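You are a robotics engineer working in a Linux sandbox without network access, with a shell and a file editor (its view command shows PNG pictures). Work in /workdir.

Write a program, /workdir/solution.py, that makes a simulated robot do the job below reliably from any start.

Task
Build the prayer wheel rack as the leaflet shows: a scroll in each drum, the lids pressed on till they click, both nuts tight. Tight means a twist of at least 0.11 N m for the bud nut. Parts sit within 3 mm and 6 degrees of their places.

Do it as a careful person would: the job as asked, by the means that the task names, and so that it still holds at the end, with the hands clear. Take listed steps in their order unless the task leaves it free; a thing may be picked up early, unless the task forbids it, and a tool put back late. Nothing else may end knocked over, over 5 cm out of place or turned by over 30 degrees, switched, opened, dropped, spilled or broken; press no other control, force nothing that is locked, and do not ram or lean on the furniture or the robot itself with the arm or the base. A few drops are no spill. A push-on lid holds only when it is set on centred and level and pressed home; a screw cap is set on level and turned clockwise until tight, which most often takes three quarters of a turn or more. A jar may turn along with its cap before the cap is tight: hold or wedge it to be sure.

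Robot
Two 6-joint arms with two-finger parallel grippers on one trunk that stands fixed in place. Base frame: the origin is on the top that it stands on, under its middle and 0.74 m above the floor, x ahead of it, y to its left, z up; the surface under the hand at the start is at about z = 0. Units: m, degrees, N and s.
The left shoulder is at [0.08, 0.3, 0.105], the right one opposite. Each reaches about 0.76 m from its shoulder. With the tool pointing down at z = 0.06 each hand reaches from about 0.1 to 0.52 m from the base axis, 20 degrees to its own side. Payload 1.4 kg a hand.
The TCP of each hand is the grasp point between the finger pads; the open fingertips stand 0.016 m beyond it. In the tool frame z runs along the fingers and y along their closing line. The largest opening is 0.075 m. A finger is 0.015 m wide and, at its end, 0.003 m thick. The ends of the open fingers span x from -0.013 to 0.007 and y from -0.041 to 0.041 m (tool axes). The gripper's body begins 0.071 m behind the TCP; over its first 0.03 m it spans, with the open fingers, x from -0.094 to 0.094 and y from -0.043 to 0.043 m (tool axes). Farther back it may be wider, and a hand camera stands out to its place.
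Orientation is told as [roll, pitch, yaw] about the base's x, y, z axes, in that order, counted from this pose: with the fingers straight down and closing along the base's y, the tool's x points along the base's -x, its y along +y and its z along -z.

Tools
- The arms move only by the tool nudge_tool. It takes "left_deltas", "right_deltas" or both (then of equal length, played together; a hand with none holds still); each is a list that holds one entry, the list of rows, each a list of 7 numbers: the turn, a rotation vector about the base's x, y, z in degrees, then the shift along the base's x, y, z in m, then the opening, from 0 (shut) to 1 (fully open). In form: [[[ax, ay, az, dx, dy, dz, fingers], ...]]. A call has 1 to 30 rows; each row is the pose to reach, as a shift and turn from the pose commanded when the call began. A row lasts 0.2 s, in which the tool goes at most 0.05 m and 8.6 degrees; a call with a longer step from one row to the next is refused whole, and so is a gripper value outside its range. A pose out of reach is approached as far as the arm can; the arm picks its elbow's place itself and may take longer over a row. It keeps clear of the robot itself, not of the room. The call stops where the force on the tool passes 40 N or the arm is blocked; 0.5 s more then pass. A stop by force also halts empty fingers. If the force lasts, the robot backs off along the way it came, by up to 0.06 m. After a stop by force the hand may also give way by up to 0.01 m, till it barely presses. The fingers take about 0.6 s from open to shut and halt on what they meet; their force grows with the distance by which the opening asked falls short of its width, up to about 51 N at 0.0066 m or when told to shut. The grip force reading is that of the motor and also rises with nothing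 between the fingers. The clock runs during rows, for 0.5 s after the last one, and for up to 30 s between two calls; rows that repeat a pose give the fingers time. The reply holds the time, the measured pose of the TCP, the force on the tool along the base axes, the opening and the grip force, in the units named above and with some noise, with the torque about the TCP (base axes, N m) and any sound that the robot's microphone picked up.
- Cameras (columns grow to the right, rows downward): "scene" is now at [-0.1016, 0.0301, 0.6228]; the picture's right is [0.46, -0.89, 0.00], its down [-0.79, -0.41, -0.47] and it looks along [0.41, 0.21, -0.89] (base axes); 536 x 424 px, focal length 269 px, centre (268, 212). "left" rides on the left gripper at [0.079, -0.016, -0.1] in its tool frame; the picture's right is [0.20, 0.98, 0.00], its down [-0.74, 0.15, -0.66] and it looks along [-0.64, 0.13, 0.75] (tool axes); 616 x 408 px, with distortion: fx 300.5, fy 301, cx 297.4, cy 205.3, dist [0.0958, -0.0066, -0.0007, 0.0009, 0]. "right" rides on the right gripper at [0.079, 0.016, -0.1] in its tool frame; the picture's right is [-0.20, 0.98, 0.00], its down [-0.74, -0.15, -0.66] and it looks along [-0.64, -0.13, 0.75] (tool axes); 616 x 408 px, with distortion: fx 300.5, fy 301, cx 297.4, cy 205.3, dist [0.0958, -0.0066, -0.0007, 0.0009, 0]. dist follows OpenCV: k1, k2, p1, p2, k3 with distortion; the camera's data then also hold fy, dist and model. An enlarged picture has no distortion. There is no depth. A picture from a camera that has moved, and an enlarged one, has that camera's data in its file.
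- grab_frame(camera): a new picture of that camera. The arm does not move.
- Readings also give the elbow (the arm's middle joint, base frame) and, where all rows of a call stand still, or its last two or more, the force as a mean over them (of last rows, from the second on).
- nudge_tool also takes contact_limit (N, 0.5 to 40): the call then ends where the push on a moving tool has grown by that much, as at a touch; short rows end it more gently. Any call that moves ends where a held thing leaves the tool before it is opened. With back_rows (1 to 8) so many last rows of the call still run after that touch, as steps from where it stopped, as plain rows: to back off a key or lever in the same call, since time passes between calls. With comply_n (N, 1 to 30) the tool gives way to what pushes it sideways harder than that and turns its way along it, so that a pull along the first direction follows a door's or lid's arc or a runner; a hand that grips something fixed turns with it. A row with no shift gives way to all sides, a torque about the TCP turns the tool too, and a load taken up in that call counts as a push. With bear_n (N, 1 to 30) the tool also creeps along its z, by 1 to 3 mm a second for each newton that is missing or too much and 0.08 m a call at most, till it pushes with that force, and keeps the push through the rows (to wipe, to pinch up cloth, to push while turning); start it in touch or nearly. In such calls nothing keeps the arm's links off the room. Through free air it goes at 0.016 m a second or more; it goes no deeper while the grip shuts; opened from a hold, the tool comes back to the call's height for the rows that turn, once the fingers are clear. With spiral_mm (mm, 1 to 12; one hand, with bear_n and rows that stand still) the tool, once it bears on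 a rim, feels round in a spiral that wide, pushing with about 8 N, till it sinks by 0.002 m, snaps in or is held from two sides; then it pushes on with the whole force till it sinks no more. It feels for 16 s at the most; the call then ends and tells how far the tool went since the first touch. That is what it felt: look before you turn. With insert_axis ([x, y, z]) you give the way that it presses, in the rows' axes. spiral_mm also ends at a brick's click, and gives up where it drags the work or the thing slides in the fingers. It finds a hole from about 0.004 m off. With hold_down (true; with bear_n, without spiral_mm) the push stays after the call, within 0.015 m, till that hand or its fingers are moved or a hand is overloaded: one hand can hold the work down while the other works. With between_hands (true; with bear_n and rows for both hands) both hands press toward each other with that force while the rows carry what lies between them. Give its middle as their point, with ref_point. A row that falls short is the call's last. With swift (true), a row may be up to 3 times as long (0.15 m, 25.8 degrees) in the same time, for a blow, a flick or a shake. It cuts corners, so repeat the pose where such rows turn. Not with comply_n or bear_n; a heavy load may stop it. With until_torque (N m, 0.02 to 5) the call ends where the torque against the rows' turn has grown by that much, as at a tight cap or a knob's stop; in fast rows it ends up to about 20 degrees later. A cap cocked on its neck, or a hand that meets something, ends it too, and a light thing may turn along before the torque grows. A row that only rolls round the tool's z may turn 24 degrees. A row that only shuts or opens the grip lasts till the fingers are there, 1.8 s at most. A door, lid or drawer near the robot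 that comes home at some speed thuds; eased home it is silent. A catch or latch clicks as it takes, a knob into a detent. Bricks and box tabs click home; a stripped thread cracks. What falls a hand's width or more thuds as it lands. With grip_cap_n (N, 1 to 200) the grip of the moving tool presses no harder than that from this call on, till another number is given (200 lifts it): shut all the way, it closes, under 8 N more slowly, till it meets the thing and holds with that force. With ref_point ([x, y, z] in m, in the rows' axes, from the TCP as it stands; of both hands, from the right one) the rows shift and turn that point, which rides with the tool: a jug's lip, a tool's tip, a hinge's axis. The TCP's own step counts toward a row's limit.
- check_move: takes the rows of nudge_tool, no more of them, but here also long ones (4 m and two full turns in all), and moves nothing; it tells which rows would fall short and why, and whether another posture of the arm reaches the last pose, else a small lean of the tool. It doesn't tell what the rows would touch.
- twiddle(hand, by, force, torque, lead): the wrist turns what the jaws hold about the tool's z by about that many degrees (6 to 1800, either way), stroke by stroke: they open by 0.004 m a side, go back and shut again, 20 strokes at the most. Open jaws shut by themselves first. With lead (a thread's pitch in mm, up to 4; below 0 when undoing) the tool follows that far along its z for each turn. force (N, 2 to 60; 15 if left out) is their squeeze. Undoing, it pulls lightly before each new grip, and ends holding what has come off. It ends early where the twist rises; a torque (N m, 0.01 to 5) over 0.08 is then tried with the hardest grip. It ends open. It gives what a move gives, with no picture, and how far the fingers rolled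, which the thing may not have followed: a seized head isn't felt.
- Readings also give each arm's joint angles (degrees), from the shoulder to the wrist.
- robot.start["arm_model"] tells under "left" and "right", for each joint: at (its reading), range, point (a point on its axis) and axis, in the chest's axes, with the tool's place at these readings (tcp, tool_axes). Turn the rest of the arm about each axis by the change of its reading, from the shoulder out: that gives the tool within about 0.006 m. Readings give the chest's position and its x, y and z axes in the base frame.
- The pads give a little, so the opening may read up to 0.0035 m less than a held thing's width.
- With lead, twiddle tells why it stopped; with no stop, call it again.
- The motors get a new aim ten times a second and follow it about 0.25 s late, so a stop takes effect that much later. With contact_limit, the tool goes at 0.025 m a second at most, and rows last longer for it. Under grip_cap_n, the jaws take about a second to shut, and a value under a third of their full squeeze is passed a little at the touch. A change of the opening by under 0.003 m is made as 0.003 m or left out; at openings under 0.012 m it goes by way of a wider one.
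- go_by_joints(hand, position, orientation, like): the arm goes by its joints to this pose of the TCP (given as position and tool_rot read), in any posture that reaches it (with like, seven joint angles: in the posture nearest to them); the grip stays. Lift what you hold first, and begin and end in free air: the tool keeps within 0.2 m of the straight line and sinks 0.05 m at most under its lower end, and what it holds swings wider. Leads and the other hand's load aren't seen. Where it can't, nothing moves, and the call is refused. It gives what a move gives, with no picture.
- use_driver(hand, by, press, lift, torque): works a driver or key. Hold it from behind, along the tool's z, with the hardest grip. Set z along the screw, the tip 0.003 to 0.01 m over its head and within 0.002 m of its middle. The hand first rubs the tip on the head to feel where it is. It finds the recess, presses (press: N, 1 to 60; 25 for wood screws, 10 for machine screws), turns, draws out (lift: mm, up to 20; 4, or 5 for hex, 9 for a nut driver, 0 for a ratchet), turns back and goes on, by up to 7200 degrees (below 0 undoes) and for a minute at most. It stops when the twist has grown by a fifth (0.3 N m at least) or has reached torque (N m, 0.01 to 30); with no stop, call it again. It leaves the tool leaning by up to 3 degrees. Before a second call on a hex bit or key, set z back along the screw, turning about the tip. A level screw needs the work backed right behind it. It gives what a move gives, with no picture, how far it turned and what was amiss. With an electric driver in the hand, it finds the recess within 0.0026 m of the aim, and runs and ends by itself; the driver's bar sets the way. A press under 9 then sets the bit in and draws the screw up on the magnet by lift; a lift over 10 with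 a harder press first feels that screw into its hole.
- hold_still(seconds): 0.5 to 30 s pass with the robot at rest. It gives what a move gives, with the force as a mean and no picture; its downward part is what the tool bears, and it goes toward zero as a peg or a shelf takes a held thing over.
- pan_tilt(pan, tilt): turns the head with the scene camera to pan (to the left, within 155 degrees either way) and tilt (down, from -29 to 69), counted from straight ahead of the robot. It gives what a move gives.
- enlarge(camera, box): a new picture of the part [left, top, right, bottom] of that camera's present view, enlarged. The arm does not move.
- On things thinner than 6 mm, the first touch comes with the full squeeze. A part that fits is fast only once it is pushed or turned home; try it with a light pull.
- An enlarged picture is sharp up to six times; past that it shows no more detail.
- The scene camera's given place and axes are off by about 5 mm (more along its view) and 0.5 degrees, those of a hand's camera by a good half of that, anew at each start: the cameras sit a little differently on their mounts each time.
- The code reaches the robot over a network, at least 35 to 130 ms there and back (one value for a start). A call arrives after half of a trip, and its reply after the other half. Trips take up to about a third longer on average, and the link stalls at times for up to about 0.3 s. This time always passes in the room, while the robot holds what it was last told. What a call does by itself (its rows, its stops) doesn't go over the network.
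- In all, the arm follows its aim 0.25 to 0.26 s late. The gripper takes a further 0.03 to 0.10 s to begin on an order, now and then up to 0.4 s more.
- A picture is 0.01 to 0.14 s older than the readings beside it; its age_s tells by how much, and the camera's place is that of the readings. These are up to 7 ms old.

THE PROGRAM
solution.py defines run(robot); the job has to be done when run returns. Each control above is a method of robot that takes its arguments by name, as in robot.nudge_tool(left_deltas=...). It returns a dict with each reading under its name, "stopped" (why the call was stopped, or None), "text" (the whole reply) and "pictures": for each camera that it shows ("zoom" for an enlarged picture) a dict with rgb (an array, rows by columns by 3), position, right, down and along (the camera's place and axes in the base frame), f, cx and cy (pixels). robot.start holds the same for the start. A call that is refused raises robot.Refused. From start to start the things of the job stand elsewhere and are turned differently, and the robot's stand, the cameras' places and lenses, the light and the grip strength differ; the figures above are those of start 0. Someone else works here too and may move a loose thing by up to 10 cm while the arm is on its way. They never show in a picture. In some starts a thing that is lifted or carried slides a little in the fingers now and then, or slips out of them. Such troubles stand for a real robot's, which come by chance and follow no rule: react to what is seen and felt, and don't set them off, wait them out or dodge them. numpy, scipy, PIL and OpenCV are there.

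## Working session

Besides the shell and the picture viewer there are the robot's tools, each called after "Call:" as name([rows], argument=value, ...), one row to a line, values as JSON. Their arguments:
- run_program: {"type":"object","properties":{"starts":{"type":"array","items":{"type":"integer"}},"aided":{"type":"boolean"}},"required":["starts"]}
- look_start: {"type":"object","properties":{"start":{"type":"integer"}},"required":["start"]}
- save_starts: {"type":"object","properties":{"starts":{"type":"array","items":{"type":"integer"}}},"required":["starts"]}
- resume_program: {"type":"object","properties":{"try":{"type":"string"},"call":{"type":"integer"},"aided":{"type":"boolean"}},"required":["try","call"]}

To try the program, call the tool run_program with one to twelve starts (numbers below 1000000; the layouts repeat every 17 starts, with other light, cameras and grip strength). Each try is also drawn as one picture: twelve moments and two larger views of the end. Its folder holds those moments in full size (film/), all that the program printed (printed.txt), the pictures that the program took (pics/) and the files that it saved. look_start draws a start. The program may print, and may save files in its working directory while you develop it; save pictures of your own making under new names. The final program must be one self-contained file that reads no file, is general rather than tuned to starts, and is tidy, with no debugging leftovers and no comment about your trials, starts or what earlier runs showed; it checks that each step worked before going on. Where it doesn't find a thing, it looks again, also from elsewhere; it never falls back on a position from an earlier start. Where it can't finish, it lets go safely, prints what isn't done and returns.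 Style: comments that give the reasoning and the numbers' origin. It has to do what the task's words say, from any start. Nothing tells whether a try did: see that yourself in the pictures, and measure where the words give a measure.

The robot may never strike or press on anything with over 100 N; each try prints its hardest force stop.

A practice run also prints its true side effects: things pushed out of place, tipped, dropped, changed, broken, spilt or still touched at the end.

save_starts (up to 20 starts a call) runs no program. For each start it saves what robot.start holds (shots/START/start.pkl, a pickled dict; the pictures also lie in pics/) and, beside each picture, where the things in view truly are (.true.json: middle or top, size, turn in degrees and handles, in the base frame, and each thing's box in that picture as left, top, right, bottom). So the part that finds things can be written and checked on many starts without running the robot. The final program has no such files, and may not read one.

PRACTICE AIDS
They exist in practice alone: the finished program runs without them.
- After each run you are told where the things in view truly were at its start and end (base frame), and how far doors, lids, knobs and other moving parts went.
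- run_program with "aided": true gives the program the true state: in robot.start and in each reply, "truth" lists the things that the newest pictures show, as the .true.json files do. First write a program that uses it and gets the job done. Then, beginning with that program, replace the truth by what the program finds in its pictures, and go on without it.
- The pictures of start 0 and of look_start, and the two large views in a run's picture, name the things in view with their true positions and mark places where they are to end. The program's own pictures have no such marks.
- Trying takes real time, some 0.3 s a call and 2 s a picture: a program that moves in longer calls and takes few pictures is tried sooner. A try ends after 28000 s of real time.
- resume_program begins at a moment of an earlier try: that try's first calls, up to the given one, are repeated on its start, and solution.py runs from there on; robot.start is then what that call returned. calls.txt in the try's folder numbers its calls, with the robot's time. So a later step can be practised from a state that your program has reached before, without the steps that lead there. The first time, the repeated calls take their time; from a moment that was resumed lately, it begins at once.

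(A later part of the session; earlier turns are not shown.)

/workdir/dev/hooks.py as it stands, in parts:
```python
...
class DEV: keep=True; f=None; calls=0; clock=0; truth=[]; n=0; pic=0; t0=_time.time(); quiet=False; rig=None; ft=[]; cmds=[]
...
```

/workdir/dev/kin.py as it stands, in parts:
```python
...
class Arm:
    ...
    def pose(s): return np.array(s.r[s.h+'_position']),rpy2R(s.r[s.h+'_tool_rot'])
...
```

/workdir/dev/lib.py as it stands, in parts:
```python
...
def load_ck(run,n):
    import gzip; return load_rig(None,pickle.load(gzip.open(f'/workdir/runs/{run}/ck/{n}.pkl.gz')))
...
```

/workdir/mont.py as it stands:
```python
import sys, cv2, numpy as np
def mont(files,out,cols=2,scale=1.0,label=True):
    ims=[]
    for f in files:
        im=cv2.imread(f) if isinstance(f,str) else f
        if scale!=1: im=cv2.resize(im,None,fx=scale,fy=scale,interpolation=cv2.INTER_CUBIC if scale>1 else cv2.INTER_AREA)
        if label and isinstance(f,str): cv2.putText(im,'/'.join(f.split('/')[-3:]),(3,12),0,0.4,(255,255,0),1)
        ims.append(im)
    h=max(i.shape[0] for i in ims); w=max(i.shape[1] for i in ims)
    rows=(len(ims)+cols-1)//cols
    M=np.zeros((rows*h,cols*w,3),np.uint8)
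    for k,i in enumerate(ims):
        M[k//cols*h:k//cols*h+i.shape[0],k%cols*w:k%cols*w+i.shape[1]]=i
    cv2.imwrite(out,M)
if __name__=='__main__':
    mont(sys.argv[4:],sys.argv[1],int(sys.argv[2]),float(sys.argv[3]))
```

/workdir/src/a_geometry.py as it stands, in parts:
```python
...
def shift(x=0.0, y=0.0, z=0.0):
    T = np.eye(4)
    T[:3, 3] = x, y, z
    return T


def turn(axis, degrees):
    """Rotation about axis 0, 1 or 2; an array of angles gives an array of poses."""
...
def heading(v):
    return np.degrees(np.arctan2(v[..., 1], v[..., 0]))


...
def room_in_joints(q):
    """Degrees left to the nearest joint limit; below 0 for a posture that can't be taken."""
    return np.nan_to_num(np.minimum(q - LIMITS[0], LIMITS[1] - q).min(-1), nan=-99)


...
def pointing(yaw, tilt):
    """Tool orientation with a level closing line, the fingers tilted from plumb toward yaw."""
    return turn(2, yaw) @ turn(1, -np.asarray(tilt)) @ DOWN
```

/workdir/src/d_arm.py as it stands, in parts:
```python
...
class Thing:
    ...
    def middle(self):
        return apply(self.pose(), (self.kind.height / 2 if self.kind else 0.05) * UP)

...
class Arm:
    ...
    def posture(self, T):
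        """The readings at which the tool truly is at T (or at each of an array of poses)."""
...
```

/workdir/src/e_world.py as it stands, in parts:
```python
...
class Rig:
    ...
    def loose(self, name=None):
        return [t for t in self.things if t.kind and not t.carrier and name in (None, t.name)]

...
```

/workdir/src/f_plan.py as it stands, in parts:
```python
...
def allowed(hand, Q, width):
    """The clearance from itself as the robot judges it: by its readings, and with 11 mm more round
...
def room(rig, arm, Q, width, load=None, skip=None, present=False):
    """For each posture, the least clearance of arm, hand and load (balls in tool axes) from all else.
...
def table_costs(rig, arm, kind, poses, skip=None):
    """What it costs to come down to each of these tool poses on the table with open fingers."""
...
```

```bash
cd /workdir && cat src/c_models.py; sed -n 1,151p src/a_geometry.py
```

```text
# ---------------------------------------------------------------------------------------------
# The things of the job and the robot's body, in mm. The sizes were measured by fitting these very
# shapes to close pictures. A model's origin is the middle of its underside.
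# ---------------------------------------------------------------------------------------------

SPINDLES, STUDS = (-76, 0, 76), (-128, 128)
BASE_TOP, SPINDLE_TOP, STUD_TOP = 26, 118, 131
NUT_ENTERS = 3.8  # how far a nut goes over its stud before the thread has to be turned
PRESSES = (8, 14, 20, 26, 31, 36)  # N; a lid takes 5 to 25, and the joints' friction some more
TURNS = 9  # at most; at a pitch of 1 mm the rest of the way takes about six
TIGHT = 0.19  # N m: the 0.11 that is asked for, and more than twice the readings' noise on top

SHAPES = {
    "stand": [Box((0, 0, 13.85), (290, 83.8, 24.3), bevel=2)]
    + [Box((x, 0, 66.25), (22.3, 22.3, 80.5), bevel=2) for x in STUDS]
    + [Turned([(2.7, 106.5), (2.7, 128.8), (1.6, 130.3)], "steel", x) for x in STUDS]
    + [Turned([(2.55, 26), (2.55, 114.8), (0.8, 117.7)], "steel", x, pitch=3) for x in SPINDLES],
    "bush": [Turned([(10, 0), (10, 9)], "gold", pitch=1.2), Ring(4, 9)],
    "drum": [Turned([(26.85, 40.5), (26.85, 45.9), (25.75, 48.4)], "copper", bore=23.5),
             Turned([(25.35, 0), (26.85, 2.2), (26.85, 8)], "copper", bore=23.5),
             Turned([(25.75, 8), (25.75, 40.5)], "copper", bore=23.5), Ring(23.55, 48.4), Ring(3, 0, facing=-1)],
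    "scroll": [Turned([(18.3, 0), (19.35, 1), (19.35, 36.1), (18, 37.4)], "gold"), Ring(3.45, 35.5)],
    "lid": [Turned([(26.95, 5.5), (26.95, 8.9), (9, 13.4)], "gold"), Turned([(22.1, 0), (23.3, 5.5)], "gold"),
            Turned([(9, 9), (9, 25), (7.65, 26)], "plain", pitch=1.5), Ring(3, 26), Ring(3, 0, facing=-1)],
    "rail": [Box((0, 0, 7.5), (290.3, 30.2, 15))] + [Ring(3.3, 15, x) for x in SPINDLES]
    + [Ring(3.7, 15, x) for x in STUDS],
    "nut": [Turned([(10.4, 0), (12.95, 3.2), (12.9, 11.8), (5.4, 21.8), (0.65, 27.3)], "gold", pitch=1.5),
            Ring(10.4, 0, facing=-1), Ring(3, 0, facing=-1)],
}


class Kind:
    """How one kind of part is held and where it goes. Lengths are given in mm, forces in N."""

    def __init__(self, name, places, seat, height, width, low, pad, grip, weight):
        self.name, self.places, self.grip, self.weight = name, places, grip, weight
        self.seat, self.height = seat * MM, height * MM  # its underside on the stand; its height
        self.width, self.low = width * MM, low * MM  # width where it is held; fingertips' height
        self.pad = np.array([pad[0], 0, pad[1]]) * MM  # the point of the pads that meets its axis
        self.tip = (STUD_TOP if name in ("rail", "nut") else SPINDLE_TOP) * MM
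        self.rest = self.tip - NUT_ENTERS * MM if name == "nut" else self.seat  # where it is let go


# In the leaflet's order. Drum and scroll are held high, so that they hang plumb and the scroll can
# be let well into its drum; a lid is held by its knob. The weights are from how far the arm sags.
KINDS = {kind.name: kind for kind in (
    Kind("bush", SPINDLES, 26, 9, 20, 2.5, (-1, 11), 20, 0.2),
    Kind("drum", SPINDLES, 35, 48, 52, 27, (-5, 5), 30, 1.2),
    Kind("scroll", SPINDLES, 38.2, 37, 38, 24, (-2, 10), 12, 0.45),
    Kind("lid", SPINDLES, 77, 26, 18, 15.5, (-1, 11), 30, 0.45),
    Kind("rail", (0,), 106.4, 15, 30, 3, (-2, 10), 45, 1.0),
    Kind("nut", STUDS, 121.4, 27, 25.5, 3, (-1, 11), 40, 0.7))}


def tipped(name, waist, width, rights, rests):
    """A kind of part once it has fallen over. It is then held across its waist (a height on its axis).
    Tilted by less than rights it falls back upright; otherwise it comes to one of its other rests."""
    kind = copy.copy(KINDS[name])
    kind.waist, kind.width, kind.rights, kind.rests = waist * MM, width * MM, rights, rests
    return kind


# The rests are the tilts of the profile's faces. A part tips where its middle passes over the edge
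# of its underside; rights keeps some 5 degrees short of that.
TIPPED = {kind.name: kind for kind in (
    tipped("bush", 4.5, 20, 60, (90,)), tipped("drum", 24, 52, 43, (90, 180)), tipped("scroll", 18.7, 38, 40, (90,)),
    tipped("lid", 7.2, 54, 70, (138, 180)), tipped("nut", 7.5, 25.5, 38, (90, 128)))}


def lying(name, tilt):
    """The pose of a part whose top is tilted toward x, with its middle over the origin, touching z = 0."""
    if not tilt:
        return np.eye(4)
    T = turn(1, tilt) @ shift(z=-KINDS[name].height / 2)
    corners = [(side * r, 0, z) for s in SHAPES[name] if isinstance(s, Turned) for r, z in zip(s.r, s.z) for side in (-1, 1)]
    return shift(z=-apply(T, corners)[:, 2].min()) @ T


def assembly(done):
    """The stand's shapes with those of the finished parts, given as (name, place). The rail serves
    as a landmark too; the others only hide things, for the drums' bright bands mislead a fit."""
    shapes = list(SHAPES["stand"])
    for name, place in done:
        if ({"bush": "drum", "scroll": "lid"}.get(name), place) not in done:  # else it is covered
            for shape in map(copy.copy, SHAPES[name]):
                shape.centre = shape.centre + (place * MM, 0, KINDS[name].seat)
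                shape.colour = shape.colour if name == "rail" else None
                shapes.append(shape)
    return shapes


OPEN = 0.075
FINGER = [(15.5, -5.4, 5.5, 0, 2.8), (2.5, -17.5, 5.6, 0, 5.0), (-11.6, -30.1, 5.6, 0.85, 7.55),
          (-40.5, -56.7, 5.5, 2.7, 19.8), (-62, -85, 5.5, 3.5, 29)]


def finger_shapes(width):
    wedges = [Wedge(FINGER[i:i + 2], width, side, "black" if i < 3 else None)
              for side in (-1, 1) for i in range(4)]
    return wedges + [Box((-38, 0, -80), (106, 70 + width / MM, 40), None)]


def chain(start, end, radius, count):
    """Balls (x, y, z, radius) along a line."""
    return np.c_[np.linspace(start, end, count), np.full(count, radius)]


def hand_balls(hand, width):
    """The hand as balls in tool axes. Their radii include a margin that grows away from the tips."""
    balls, table = [], np.array(FINGER)[::-1]
    for z in (15.5, 9, 2.5, -4, -11.6, -19, -26, -33, -40.5, -51, -62):
        back, front, _, thick = (np.interp(z, table[:, 0], table[:, k]) for k in range(1, 5))
        for side in (-1, 1):
            y = side * (width / 2 / MM + thick / 2)
            inset = min(thick / 2, (front - back) / 4)
            balls.append(chain((back + inset, y, z), (front - inset, y, z), thick / 2 + 0.5,
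                               2 + int((front - back) / max(thick, 9))))
    balls += [chain((x, -36, -84), (x, 36, -84), 17, 5) for x in (-84, -64, -44, -24, -4)]
    balls += [chain((-44, 0, -120), (-44, 0, -165), 38, 3), chain((15, 0, -125), (65, 0, -115), 12, 4),
              [(89, -16 * SIDE[hand], -111, 25)]]  # motor, the camera's stalk, the camera
    return np.vstack(balls) * MM


def part_balls(name):
    if name == "rail":
        return np.vstack([chain((-138, y, 7.5), (138, y, 7.5), 8.5, 15) for y in (-7, 7)]) * MM
    kind = KINDS[name]
    r = 0.027 if name == "lid" else kind.width / 2
    return np.array([(r * np.cos(a), r * np.sin(a), z, MM) for a in np.radians(range(0, 360, 45))
                     for z in (0, kind.height)] + [(0, 0, 0, MM)])


# The robot's own body, as large as it is taken to be by check_move, to whose answers these numbers
# were fitted: the arms' feet and columns, and the head's post, which leans back from the origin.
FEET = [Box((60, y, 0), (62, 203, 114), bevel=15) for y in (-300, 300)]
FIXED_BALLS = np.vstack([(60, y, z, r) for y in (-300, 300) for z, r in ((45, 34), (99, 56))]
                        + [chain((16, 0, 50), (-150, 0, 440), 22, 17), chain((-16, 0, 0), (-16, 0, 27), 58, 2)]) * MM


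def link_balls(hand, q):
    """Balls for the upper arm (the first six), forearm and wrist; q may be an array of postures."""
    shoulder, elbow, pitch, yaw, tool = links(hand, q)
    pieces = [(shoulder, chain((-8, 0, 40), (-8, 0, 264), 41, 6)), (elbow, chain((-55, 0, 14), (-40, 0, 75), 48, 2)),
              (elbow, chain((-32, 0, 120), (0, 0, 252), 45, 4)), (yaw, chain((0, 0, 0), (0, 0, 0), 45, 1))]
    return np.concatenate([carried(T, balls * MM) for T, balls in pieces], -2)


def carried(T, balls):
    points = apply(T, balls[:, :3])
    return np.concatenate([points, np.broadcast_to(balls[:, 3:], points.shape[:-1] + (1,))], -1)
import contextlib
import copy
import itertools
import re

import cv2
import numpy as np
from scipy.spatial.transform import Rotation

inv, norm = np.linalg.inv, np.linalg.norm
MM = 1e-3
UP = np.array([0, 0, 1.0])


# ---------------------------------------------------------------------------------------------
# Rigid motions. A pose is a 4 x 4 matrix; a small step is (rotation vector in rad, shift in m).
# ---------------------------------------------------------------------------------------------

def unit(v):
    return v / np.maximum(norm(v, axis=-1, keepdims=True), 1e-12)


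def ramp(x, lo, hi):
    return np.clip((x - lo) / (hi - lo), 0, 1)


def shift(x=0.0, y=0.0, z=0.0):
    T = np.eye(4)
    T[:3, 3] = x, y, z
    return T


def turn(axis, degrees):
    """Rotation about axis 0, 1 or 2; an array of angles gives an array of poses."""
    a = np.radians(degrees)
    i, j = (axis + 1) % 3, (axis + 2) % 3
    T = np.zeros(np.shape(a) + (4, 4))
    T[..., axis, axis] = T[..., 3, 3] = 1
    T[..., i, i] = T[..., j, j] = np.cos(a)
    T[..., j, i] = np.sin(a)
    T[..., i, j] = -np.sin(a)
    return T


def step(d):
    T = shift(*d[3:])
    T[:3, :3] = Rotation.from_rotvec(d[:3]).as_matrix()
    return T


def gap(A, B):
    """The step, in A's axes, that leads from pose A to pose B."""
    T = inv(A) @ B
    return np.r_[Rotation.from_matrix(T[:3, :3]).as_rotvec(), T[:3, 3]]


def apply(T, P):
    return np.asarray(P, float) @ np.swapaxes(T[..., :3, :3], -1, -2) + (
        T[:3, 3] if T.ndim == 2 else T[..., None, :3, 3])


def miss(T, goal, point):
    """The turn, and the shift of a point that rides with T, that lead to the goal; in the base's axes."""
    return np.r_[Rotation.from_matrix(goal[:3, :3] @ T[:3, :3].T).as_rotvec(), apply(goal, point) - apply(T, point)]


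def spread(degrees, mm):
    """Covariance of a step, from standard deviations (one number or one per axis)."""
    return np.diag(np.r_[np.radians(degrees) * np.ones(3), np.multiply(mm, MM) * np.ones(3)] ** 2)


def moved_on(cov, T):
    """The covariance of a step, told in the axes of a pose T that rides with it."""
    A = np.kron(np.eye(2), T[:3, :3].T)
    A[3:, :3] = T[:3, :3].T @ np.cross(np.eye(3), T[:3, 3]).T
    return A @ cov @ A.T


def heading(v):
    return np.degrees(np.arctan2(v[..., 1], v[..., 0]))


# ---------------------------------------------------------------------------------------------
# Arm kinematics. The lengths are those of robot.start["arm_model"]. Joints, in degrees: base,
# shoulder, elbow, wrist pitch, wrist yaw, roll, with the same signs for both arms.
# ---------------------------------------------------------------------------------------------

SIDE = {"left": 1, "right": -1}
SHOULDER, UPPER_ARM, FOREARM, ELBOW_BEND, WRIST = 0.02, 0.264, 0.25224, 13.76, 0.074
ROLL_TO_TCP = shift(0.044, 0, 0.1662)
DOWN = turn(1, 180)  # the tool at orientation [0, 0, 0]
LIMITS = np.array([[-148, -88, 14, -88, -88, -118], [148, 118, 175, 88, 88, 118]])


def base_of(hand):
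    return np.array([0.06, 0.3 * SIDE[hand], 0.105])


def links(hand, q):
    """Poses of shoulder, elbow, wrist pitch, wrist yaw and TCP; q may be an array of postures."""
    q = np.asarray(q, float).T
    shoulder = shift(*base_of(hand)) @ turn(2, q[0]) @ shift(x=SHOULDER) @ turn(1, q[1])
    elbow = shoulder @ shift(z=UPPER_ARM) @ turn(1, q[2] - ELBOW_BEND)
    pitch = elbow @ shift(z=FOREARM) @ turn(1, q[3] + ELBOW_BEND - 180)
    yaw = pitch @ shift(z=-WRIST) @ turn(0, q[4])
    return shoulder, elbow, pitch, yaw, yaw @ turn(2, q[5]) @ DOWN @ ROLL_TO_TCP


def forward(hand, q):
    return links(hand, q)[-1]


def jacobian(hand, q):
    """The TCP's turn and shift (base axes) per radian of each joint; q may be an array of postures."""
    shoulder, elbow, pitch, yaw, tool = links(hand, q)
    joints = ((shift(*base_of(hand)) + 0 * tool, 2), (shoulder, 1), (elbow, 1), (pitch, 1), (yaw, 0), (yaw, 2))
    return np.stack([np.concatenate([T[..., :3, k], np.cross(T[..., :3, k], (tool - T)[..., :3, 3])], -1)
                     for T, k in joints], -1)


def inverse(hand, T):
    """The posture (elbow up) for a TCP pose or an array of them; NaN where out of reach."""
    T = T @ inv(ROLL_TO_TCP) @ DOWN
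    c = T[..., :3, 3] - base_of(hand)
    base = heading(c)
    M = turn(2, -base) @ T
    pitch = np.arctan2(M[..., 0, 2], M[..., 2, 2])
    r = np.hypot(c[..., 0], c[..., 1]) + WRIST * np.sin(pitch) - SHOULDER
    z = c[..., 2] + WRIST * np.cos(pitch)
    cosine = (r * r + z * z - UPPER_ARM ** 2 - FOREARM ** 2) / (2 * UPPER_ARM * FOREARM)
    bend = np.arccos(np.where(np.abs(cosine) <= 1, cosine, np.nan))
    lift = np.arctan2(r, z) - np.arctan2(FOREARM * np.sin(bend), UPPER_ARM + FOREARM * np.cos(bend))
    lift, elbow = np.degrees(lift), np.degrees(bend) + ELBOW_BEND
    return np.stack([base, lift, elbow, np.degrees(pitch) + 180 - lift - elbow,
                     np.degrees(np.arcsin(np.clip(-M[..., 1, 2], -1, 1))),
                     np.degrees(np.arctan2(M[..., 1, 0], M[..., 1, 1]))], -1)


def room_in_joints(q):
    """Degrees left to the nearest joint limit; below 0 for a posture that can't be taken."""
    return np.nan_to_num(np.minimum(q - LIMITS[0], LIMITS[1] - q).min(-1), nan=-99)


def spare_reach(q):
    """How much farther the arm would reach with its elbow straight."""
    return (UPPER_ARM + FOREARM) * (1 - np.cos(np.radians(q[..., 2] - ELBOW_BEND) / 2))


def pointing(yaw, tilt):
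    """Tool orientation with a level closing line, the fingers tilted from plumb toward yaw."""
    return turn(2, yaw) @ turn(1, -np.asarray(tilt)) @ DOWN
```

```bash
cd /workdir && cat dev/lib.py dev/turn_test.py dev/x_fall.py res; cat dev/hooks.py
```

```text
import glob,os,sys,pickle,json,time
sys.path[:0]=['/workdir','/workdir/dev']
for _f in sorted(glob.glob('/workdir/src/*.py')): exec(compile(open(_f).read(),_f,'exec'))
exec(open('/workdir/dev/hooks.py').read())
from mont import mont
from scipy.spatial import cKDTree
np.set_printoptions(linewidth=220,precision=3,suppress=True)
def adjoint(T):
    R,t=T[:3,:3],T[:3,3]; A=np.zeros((6,6)); A[:3,:3]=A[3:,3:]=R; A[3:,:3]=np.cross(t,R.T).T; return A
def camcov(T,rot,mm):
    A=adjoint(inv(T)); return A@spread(rot,mm)@A.T
def draw(view,shapes,T,others=(),k=2,im=None,col=(0,255,0),gamma=1):
    if im is None: im=cv2.resize((255*(cv2.cvtColor(view.picture['rgb'],cv2.COLOR_RGB2BGR)/255.)**gamma).astype(np.uint8),None,fx=k,fy=k,interpolation=cv2.INTER_CUBIC)
    P,M,C=outline(shapes,T,others); uv,n,g,ok=in_pixels(view,T,P,M)
    for p in uv[ok]: cv2.circle(im,tuple(int(x) for x in np.round(((p+.5)*k-.5)*8)),7,col,-1,cv2.LINE_AA,3)
    return im
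def refine(make,dims,free,obs,iters=6,minshare=0.35,prior=0.05):
    """obs: list of [view,T,cov,T0,others]"""
    dims=dict(dims)
    for it in range(iters):
        A=np.eye(len(free))*prior; b=np.zeros(len(free)); shares=[]; rs=[]; sw=[]
        for o in obs:
            v,T,cov,T0,others=o[:5]; S=make(**dims)
            T,c,sh,n=fit(v,S,T,T0,cov,others); F=fit.last; o[1]=T; shares.append(sh)
            if sh<minshare: continue
            P0,M0,_=outline(S,T,others); D=[]; g=norm(F['J'][:,3:6],axis=1); sw.append(F['swell'])
            for k in free:
                d=dict(dims); d[k]+=0.01; P1,M1,_=outline(make(**d),T,others)
                j=cKDTree(np.c_[P1,M1*0.003]).query(np.c_[F['P'],F['M']*0.003])[1]
                D.append(np.clip(((P1[j]-F['P'])*F['M']).sum(1)/0.01,-0.002,0.002)*g)
            D=np.array(D).T; w=F['w']/(2*F['sigma'])**2; J=F['J']; W=np.pad(inv(cov),(0,1))+np.diag([0]*6+[0.3**-2]); H=J.T@(J*w[:,None])+W; B=J.T@(D*w[:,None])
            A+=D.T@(D*w[:,None])-B.T@np.linalg.solve(H,B); b+=D.T@(w*F['res'])-B.T@np.linalg.solve(H,J.T@(w*F['res'])-W@np.r_[gap(T0,T),F['swell']]); rs.append(np.sqrt((w*F['res']**2).sum()/w.sum()))
        x=np.linalg.solve(A,b)
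        for k,dx in zip(free,x): dims[k]+=float(np.clip(dx,-1.5,1.5))
        if it in(0,iters-1): print(it,'share %.2f/%.2f rms %.3f swell %.2f+-%.2f'%(np.median(shares),min(shares),np.median(rs),np.mean(sw),np.std(sw)),{k:round(dims[k],2) for k in free})
    print('sd',np.round(np.sqrt(np.diag(inv(A))),2))
    return dims
def read_pose(r,h):
    T=shift(*r[h+'_position']); T[:3,:3]=Rotation.from_euler('xyz',r[h+'_tool_rot'],degrees=True).as_matrix(); return T@DOWN
import functools
@functools.cache
def _casts(run):
    hands={l.split()[0]:l.split()[4] for l in open(f'/workdir/runs/{run}/log.txt') if l.split()[2:3]==['fit']}
    return hands,{c:colour_cast(load_pic(run,'000_'+c)) for c in('scene','left','right')}
def cast_of(f):
    hands,casts=_casts(f.split('/')[-3]); return casts[hands[str(int(os.path.basename(f)[:4]))]]
def load_fit(f,balanced=True):
    pic,name,prior,T,cov,oth,share,good=pickle.load(open(f,'rb')); pic['rgb']=cv2.imdecode(pic['rgb'],1); vw=View(pic,cast_of(f) if balanced else (0,0))
    S=lambda s: assembly(pic.get('done',[])) if s=='stand' else SHAPES[s] if isinstance(s,str) else finger_shapes(s)
    return vw,S(name) if name!='fingers' else None,prior,T,cov,[(p,S(s)) for p,s in oth]
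def marks(vw,T,k=2,crop=None):
    im=cv2.resize(vw.picture['rgb'][:,:,::-1],None,fx=k,fy=k,interpolation=cv2.INTER_CUBIC); Fl=fit.last
    for p,w in zip(vw.project(apply(T,Fl['P'])),Fl['w']): cv2.circle(im,tuple(int(x) for x in np.round(((p+.5)*k-.5)*8)),10,(0,255,0) if w>.5 else (255,0,255),-1,cv2.LINE_AA,3)
    return im if crop is None else im[int(crop[1]*k):int(crop[3]*k),int(crop[0]*k):int(crop[2]*k)]
def load_pic(run,name):
    j=json.load(open(f'/workdir/runs/{run}/pics/{name}.json')); j['rgb']=cv2.imread(f'/workdir/runs/{run}/pics/{name}.png')[:,:,::-1].copy(); return j
def load_ck(run,n):
    import gzip; return load_rig(None,pickle.load(gzip.open(f'/workdir/runs/{run}/ck/{n}.pkl.gz')))
def pic_names(run):
    L=[l.split() for l in open(f'/workdir/runs/{run}/calls.txt')]
    pics=sorted(glob.glob(f'/workdir/runs/{run}/pics/*.png'),key=lambda f:int(os.path.basename(f).split('_')[0]))[3:]
    return dict(zip([int(l[0]) for l in L if len(l)>3 and l[3] in('grab_frame','enlarge')],[os.path.basename(p)[:-4] for p in pics]))
def sheet(ims,cols,out='/tmp/o.png'):
    h,w=max(i.shape[0] for i in ims),max(i.shape[1] for i in ims); S=np.zeros((h*((len(ims)+cols-1)//cols),w*cols,3),np.uint8)
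    for k,i in enumerate(ims): S[k//cols*h:k//cols*h+i.shape[0],k%cols*w:k%cols*w+i.shape[1]]=i
    cv2.imwrite(out,S)
"""python dev/turn_test.py first last: righting of fallen parts, belief = truth"""
import sys
exec(open('/workdir/dev/plan_test.py').read().split("if __name__=='__main__':")[0])
def inspect(rig,part): part.doubtful=False
os.makedirs('/workdir/fake/turn'+sys.argv[1],exist_ok=True); os.chdir('/workdir/fake/turn'+sys.argv[1])
for n in (map(int,sys.argv[3:]) if sys.argv[3:] else range(int(sys.argv[1]),int(sys.argv[2]))):
    rng=np.random.default_rng(n); L=n%17; rig=setup(L,1); t0=time.time()
    name=['drum','scroll','lid','nut'][n%4]
    for k in KINDS:
        if k==name: break
        for t,p in zip(rig.loose(k),KINDS[k].places): t.place=p; rig.finish(t)
    part=rig.loose(name)[rng.integers(2)]; a=part.pose()[:2,3]; b=rig.stand.pose()[:2,3]
    tilt=int(rng.choice(TIPPED[name].rests[:1] if name!='nut' else TIPPED[name].rests))
    def free(p,yaw):
        T=shift(*p)@turn(2,yaw)@lying(name,tilt); P=apply(T,part_balls(name)[:,:3])
        return min([s.distance(apply(inv(t.pose()),P)).min() for t in rig.things if t is not part for s in t.shapes]+[f.distance(P).min() for f in FEET]+[norm(P[:,:2],axis=1).min()-0.06,rig.from_clutter(P*[1,1,0]).min()+0.01])>0.001
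    while True:
        p=a+(b-a)*rng.uniform(0,0.5); yaw=rng.uniform(0,360)
        if free(p,yaw): break
    way=turn(2,yaw+90)[:2,0]*0.002
    for _ in range(int(rng.uniform(0,0.14 if name in('drum','scroll') else 0.05)/0.002)):
        if free(p+way,yaw): p=p+way
    part.put(None,shift(*p)@turn(2,yaw),on_table(1),tilt); seq=[tilt]; log('CASE',n)
    try:
        for k in range(5):
            if not part.tilt: break
            advance(rig,KINDS[name],0); part.doubtful=False; seq.append(int(part.tilt))
    except Setback as e: seq.append(str(e))
    print(n,L,name,np.round(p,2),'yaw %.0f'%yaw,'stand %.3f base %.2f'%(rig.from_stand(p),from_bases(p)),seq,'real %.0f'%(time.time()-t0),flush=True)
TESTS={0:[('nut',84,0.01),('lid',115,0.01),('drum',5,0.13),('nut',5,0.13)],
       1:[('nut',10,0.12),('drum',85,0.01),('lid',20,0.13),('scroll',10,0.13),('bush',84,0.003)]}
def spill(rig,name,tilt,height):
    best=None
    for part in rig.loose(name):
        if part.tilt: continue
        take_,facing=hold_costs(rig,part,part.pose()); holds=grasps(part.kind)[0]
        c=take_+np.array([(t+40)/8 for t in TILTS]+[9]*(len(holds)-len(TILTS)))*(tilt>60)
        a,g=np.unravel_index(c.argmin(),c.shape)
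        if best is None or c.min()<best[0]: best=c.min(),part,rig.arms[a],holds[g],facing[a,g]
    _,part,arm,hold,facing=best
    take(rig,arm,part,hold,facing)
    spots=free_spots(rig,part) if height!='stand' else [rig.stand.pose()@shift(x,0.02*s,0.026) for x in (-0.04,0.04) for s in (-1,1)]
    for extra in (0,0.01,0.02,0.04,0.06,0.08,0.1):
        poses=np.array([shift(z=extra+(height if height!='stand' else 0.01))@spot@turn(2,y)@lying(name,s*tilt)@inv(part.local()) for spot in spots for y in YAWS for s in (1,-1)])
        Q,cost=pose_cost(arm,poses); ok=np.isfinite(cost); cost[ok]+=tightness(room(rig,arm,Q[ok],part.kind.width+0.02)-0.003)
        if np.isfinite(cost.min()): break
    T=poses[cost.argmin()]; log('SPILL',name,tilt,height,extra,cost.min(),T[:3,3])
    travel(rig,arm,arm.posture(lifted(arm,T,0.05))); arm.line(T); arm.set_fingers(part.kind.width+0.02); rise(arm,0.05); arm.set_fingers(0,20)
    return part.kind
def show_truth(name):
    for t in DEV.truth:
        if t['name']==NAMES[name]: log('TRUTH',{k:v for k,v in t.items() if k!='box'})
def run(robot):
    rig=Rig(robot); DEV.rig=rig; prepare(rig); report(rig)
    exercise(rig,TESTS[int(rig.stand.pose()[1,3]*1e9>-1e99 and _os.getcwd()[-1] in '02468')])
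def exercise(rig,tests):
    for name,tilt,height in tests:
        checkpoint(rig,'before spill '+name)
        try: spill(rig,name,tilt,height)
        except Exception as e: log('SETBACK in spill',crash())
        if tilt==85:
            try:
                recover(rig,KINDS[name]); show_truth(name); p=[p for p in rig.loose(name) if p.tilt][0]; p.put(None,p.local()@inv(p.rest)@turn(2,180),on_table(2,2),p.tilt); p.doubtful=False
                advance(rig,KINDS[name],0)
            except Exception as e: log('SETBACK in flip',crash())
        mend(rig,name)
    stow(rig); log('FINISHED')
def mend(rig,name):
    kind=KINDS[name]; troubled=True; checkpoint(rig,'spilled '+name)
    for k in range(10):
        try:
            if troubled: recover(rig,kind)
            troubled=False; show_truth(name); checkpoint(rig,'mend '+name)
            if rig.missing(name): log('MISSING',name); break
            if not any(p.tilt or p.doubtful for p in rig.loose(name)) and not any(a.load for a in rig.arms):
                log('MENDED',name); show_truth(name); break
            advance(rig,kind,0)
        except (Setback,ValueError,IndexError) as trouble:
            log('SETBACK',trouble,'' if isinstance(trouble,Setback) else crash()); troubled=True
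#!/bin/bash
sed "s/RUN/$1/; s/CALL/$2/" /workdir/dev/${3:-x_res.py} > /workdir/dev/x_tmp.py; cd /workdir; python build.py x_tmp.py
import pickle as _pk, os as _os, time as _time
np.set_printoptions(linewidth=250,precision=3,suppress=True)
class DEV: keep=True; f=None; calls=0; clock=0; truth=[]; n=0; pic=0; t0=_time.time(); quiet=False; rig=None; ft=[]; cmds=[]
def log(*a):
    if DEV.quiet: return
    if DEV.f is None: DEV.f=open('log.txt','w')
    print('%4d %6.1f'%(DEV.calls,DEV.clock),*[np.array2string(x,precision=4 if np.abs(x).max()<1 and x.shape==(3,) else 2,separator=' ',max_line_width=300) if isinstance(x,np.ndarray) and x.size else x for x in a],file=DEV.f,flush=True)
def crash():
    import traceback; return 'CRASH '+traceback.format_exc().replace('\n',' | ')[-900:]
def count_call(name,reply):
    DEV.calls+=1; DEV.clock=reply.get('clock',DEV.clock)
    if reply.get('truth'): DEV.truth=reply['truth']
    t=reply['text']
    if name=='nudge_tool' and DEV.rig:
        for a in DEV.rig.arms: DEV.ft.append((DEV.calls,a.hand,reply[a.hand+'_joint angles'],reply.get(a.hand+'_mean force'),reply[a.hand+'_ft_force'],reply[a.hand+'_torque'],a.load is not None))
    if reply.get('stopped') or 'leant' in t or name not in('nudge_tool','grab_frame','enlarge','pan_tilt','check_move') or 'sound' in t.lower() or 'hear' in t.lower() or 'microphone' in t.lower(): log('TEXT',name,' | '.join(l for l in t.split('\n') if not l.startswith(('left_','right_','chest','clock','head pan')))[:700])
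NAMES={'stand':'wheel stand','bush':'bearing bush','drum':'wheel drum','scroll':'paper scroll','lid':'drum lid','rail':'top rail','nut':'bud nut'}
def report(rig,arm=None):
    x=rig.belief.x
    if arm: s=x[arm.slot]; log("calib",arm.hand,"zero",s[:6],"sag",s[6:10],"offset",s[10:13]*1000,"play",s[13:19],"drift",s[19:]*1000); return
    for t in rig.things: log('thing',t.name,t.pose()[:3,3],round(float(heading(t.pose()[:3,0])),1),type(t.carrier).__name__)
    im=np.dstack([np.maximum(rig.bare*120,(rig.walls<0)*255),rig.bare*120,rig.covered*120+(rig.clutter<0)*130]).astype(np.uint8)
    for t in rig.things: cv2.circle(im,tuple(int(v) for v in (t.pose()[1::-1,3]-GRID[0,0,1::-1])/CELL),2,(0,255,0),-1)
    cv2.imwrite('map.png',cv2.resize(im[::-1,::-1],None,fx=3,fy=3,interpolation=0))
def shape_name(s): return ([k for k in SHAPES if SHAPES[k][0] is s[0]]+[None])[0]
def show_fit(view,shapes,prior,T,others,cov,after,share,count,good):
    name=shape_name(shapes) or 'fingers'; d=gap(prior,T)
    log('fit',name,view.arm.hand if view.arm else 'scene','OK' if good else 'BAD','share %.2f n %d maha %.1f'%(share,count,d@inv(cov)@d),'d',d*np.r_[[57.3]*3,[1000]*3],'sd',np.sqrt(np.diag(after))[3:]*1000,'f %d swell %.2f'%(view.f[0],fit.last['swell']))
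    if name=='fingers' and good or DEV.quiet: return
    if not hasattr(view,'im'): view.im=cv2.resize(cv2.cvtColor(view.picture['rgb'],cv2.COLOR_RGB2BGR),None,fx=1.5,fy=1.5,interpolation=cv2.INTER_CUBIC); view.no=DEV.calls; cv2.putText(view.im,str(view.no),(5,20),0,0.7,(255,255,0),2)
    P,M,C=outline(shapes,T,others); uv,n,g,ok=in_pixels(view,T,P,M)
    for p in uv[ok]: cv2.circle(view.im,tuple(int(x) for x in np.round(((p+.5)*1.5-.5)*8)),6,(0,255,0) if good else (255,0,255),-1,cv2.LINE_AA,3)
    _os.makedirs('fits',exist_ok=True); cv2.imwrite('fits/%04d.jpg'%view.no,view.im)
    if view.arm:
        DEV.n+=1; pic=dict(view.picture); pic['rgb']=cv2.imencode('.png',pic['rgb'])[1] if not good or DEV.keep else None
        if pic['rgb'] is not None: pic['done']=list(DEV.rig.done) if DEV.rig else []; _pk.dump((pic,name,prior,T,cov,[(p,shape_name(s) or view.arm.width) for p,s in others],share,good),open('fits/%04d_%s_%d.pkl'%(view.no,name,DEV.n),'wb'))

def dump_rig(rig):
    th=rig.things; ref=lambda c: None if c is None else ('arm',rig.arms.index(c)) if isinstance(c,Arm) else ('thing',th.index(c))
    skip=('rig','belief','robot','arms','things','stand','shapes','kind','carrier','load')
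    own=lambda o:{k:v for k,v in vars(o).items() if k not in skip}
    return dict(calls=DEV.calls,rig=own(rig),belief=vars(rig.belief),stand=ref(rig.stand),arms=[(own(a),ref(a.load)) for a in rig.arms],things=[(own(t),ref(t.carrier)) for t in th])
def load_rig(robot,d):
    rig=Rig.__new__(Rig); rig.clicked=False; rig.chance=np.random.default_rng(0); rig.done=[]; rig.lost={}; rig.fronts=[]; rig.casts=dict(scene=0,left=0,right=0); rig.pale,rig.printed=np.zeros((2,)+GRID.shape[:2],bool); rig.walls=np.full(GRID.shape[:2],0.5,np.float32); vars(rig).update(d['rig']); rig.robot=robot; rig.belief=Belief(); vars(rig.belief).update(d['belief'])
    rig.arms=[Arm.__new__(Arm) for _ in d['arms']]; rig.things=[Thing.__new__(Thing) for _ in d['things']]
    get=lambda r: None if r is None else (rig.arms if r[0]=='arm' else rig.things)[r[1]]
    for a,(v,l) in zip(rig.arms,d['arms']): a.aim=None; a.shunned=[]; a.bumps=[]; vars(a).update(v); a.rig=rig; a.belief=rig.belief; a.load=get(l)
    for t,(v,c) in zip(rig.things,d['things']): t.tilt=0; t.rest=np.eye(4); t.doubtful=False; vars(t).update(v); t.belief=rig.belief; t.shapes=SHAPES[t.name]; t.kind=(TIPPED if t.tilt else KINDS).get(t.name); t.carrier=get(c); t.bias=t.bias if hasattr(t,'bias') else rig.belief.add(np.diag([0.035,0.035,0.015])**2*({'nut':1}.get(t.name,0.01))**2)
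    rig.stand=get(d['stand']); [rig.finish(t) for t in list(rig.things) if getattr(t,'fast',0)]; rig.stand.shapes=assembly(rig.done); DEV.calls=d['calls']; DEV.rig=rig; [a.take(robot.start) for a in rig.arms if robot and 'left_position' in robot.start]; return rig
def checkpoint(rig,tag):
    DEV.rig=rig
    if DEV.quiet: return
    _os.makedirs('ck',exist_ok=True); import gzip
    with gzip.open('ck/%d.pkl.gz'%DEV.calls,'wb',compresslevel=1) as f: _pk.dump(dump_rig(rig),f)
    log('CHECKPOINT',tag,'real %.0f'%(_time.time()-DEV.t0)); _pk.dump((DEV.ft,DEV.cmds),open('ft.pkl','wb'))
def resume(robot,path):
    import gzip
    return load_rig(robot,_pk.load(gzip.open('/workdir/runs/'+path)))
def truth_error(rig,arm,part,more=False):
    T=[t for t in DEV.truth if t['name']==NAMES[part.name]]; S=[t for t in DEV.truth if t['name']=='wheel stand']
    if not T or not S: return
    c=apply(part.pose(),part.kind.height/2*UP); t=min(T,key=lambda t:norm(t['centre']-c))
    e=(c-apply(rig.stand.pose(),0.06585*UP))-(np.array(t['centre'])-S[0]['centre'])
    cam=(arm.pose()@arm.lens)[:3,3]; v=unit(c-cam); l=unit(np.cross(UP,v)); u=np.cross(v,l)
    log('ERR',part.name,'view %.1f lat %.1f up %.1f dist %.0f | z %.1f'%(e@v/MM,e@l/MM,e@u/MM,norm(c-cam)/MM,e[2]/MM),'true',np.array(t['centre'])/MM,{k:v for k,v in t.items() if k not in('name','centre','size','box')} if more else '','stand',S[0]['centre'],S[0].get('yaw',''))
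def keep_view(rig,view,part):
    if DEV.quiet: return
    _os.makedirs('insp',exist_ok=True); pic=dict(view.picture); pic['rgb']=cv2.imencode('.png',pic['rgb'])[1]
    T=[t for t in DEV.truth if t['name']==NAMES[part.name]]
    _pk.dump((pic,rig.arms.index(view.arm),dump_rig(rig),part.name,part.middle(),T),open('insp/%04d.pkl'%DEV.calls,'wb'))
```

```bash
cd /workdir && cat > dev/t80.py <<'EOF'
exec(open('/workdir/dev/lib.py').read()); DEV.quiet=True
rig=load_ck('033_start195',308)
part=[p for p in rig.loose('drum') if p.tilt][0]; kind=part.kind
print(part.middle(), heading(part.pose()[:3,2]))
c=part.middle(); ax=heading(part.pose()[:3,2])
for arm in rig.arms:
    res=[]
    for side in (90,-90):
      for dy in (0,-12,12):
        for lean in (0,-12,12,-24,24):
          for up in (0,0.012):
            for out in (0,0.012):
              tilts=np.arange(-60,61,6)
              T=shift(*c)@shift(-out,0,up)@turn(2,ax+side+dy)@turn(0,lean)@pointing(0,tilts)@shift(*-kind.pad)
              Q=arm.posture(T); ok=room_in_joints(Q)>2
              if ok.any():
                  al=allowed(arm.hand,Q[ok],0.066); r=room(rig,arm,Q[ok],0.066,skip=part)
                  tc=table_costs(rig,arm,kind,T[ok],part)
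                  for t,a,b,q,k in zip(tilts[ok],al,r,Q[ok],tc): res.append((round(b,4),round(a,4),round(k,1),side,dy,lean,up,out,int(t),np.round(q)))
    res.sort(key=lambda e:-e[0])
    print(arm.hand,len(res))
    for e in res[:6]: print(*e)
    print(' plain')
    for e in [e for e in res if e[4]==0 and e[5]==0][:4]: print(*e)
EOF
OMP_NUM_THREADS=1 python dev/t80.py
```

```text
[-0.107 -0.006  0.027] 110.57964857198758
left 1037
0.0196 0.0196 2.2 90 -12 24 0.012 0.012 6 [-130.    8.  122.   29.   13.  -44.]
0.0183 0.0183 0.8 90 -12 24 0.012 0.012 0 [-132.   12.  117.   35.   18.  -41.]
0.0181 0.0181 inf 90 -12 24 0.012 0.012 12 [-128.    4.  126.   24.    8.  -47.]
0.0171 0.0171 0.7 90 -12 24 0.012 0.012 -6 [-133.   17.  111.   41.   22.  -38.]
0.016 0.016 0.8 90 -12 24 0.012 0.012 -12 [-135.   22.  106.   48.   26.  -34.]
0.015 0.015 1.0 90 -12 24 0.012 0.012 -18 [-136.   27.  100.   55.   29.  -30.]
 plain
-0.0012 -0.0012 inf 90 0 0 0 0.012 -24 [-128.   47.   69.   84.   12.  -28.]
-0.0093 -0.0093 inf 90 0 0 0 0 -24 [-126.   45.   73.   82.   12.  -30.]
-0.0106 -0.0106 inf 90 0 0 0 0.012 -18 [-127.   42.   76.   77.    9.  -30.]
-0.0113 -0.0113 inf 90 0 0 0.012 0.012 -18 [-127.   41.   75.   80.    9.  -30.]
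right 1699
0.0198 0.0198 1.4 90 -12 -24 0.012 0.012 -24 [140.  22. 106.  52. -32.  45.]
0.0188 0.0188 1.5 90 -12 -12 0.012 0.012 -36 [140.  37.  88.  74. -32.  41.]
0.0188 0.0188 1.7 90 -12 -24 0.012 0.012 -30 [141.  27. 101.  58. -36.  40.]
0.0187 0.0187 1.2 90 -12 -24 0.012 0.012 -18 [139.  17. 111.  46. -28.  49.]
0.0182 0.0182 1.6 90 -12 -12 0.012 0.012 -42 [141.  42.  83.  80. -35.  36.]
0.0179 0.0179 1.9 90 -12 -24 0.012 0.012 -36 [142.  33.  96.  65. -39.  35.]
 plain
0.0164 0.0164 inf -90 0 0 0 0.012 36 [ 131.   27.   95.   73.  -32. -113.]
0.0141 0.0141 inf -90 0 0 0.012 0.012 36 [ 131.   26.   93.   76.  -32. -113.]
0.0118 0.0118 3.2 90 0 0 0.012 0.012 -42 [141.  40.  86.  79. -34.  53.]
0.0115 0.0115 inf 90 0 0 0 0.012 -36 [140.  38.  90.  73. -29.  57.]
```

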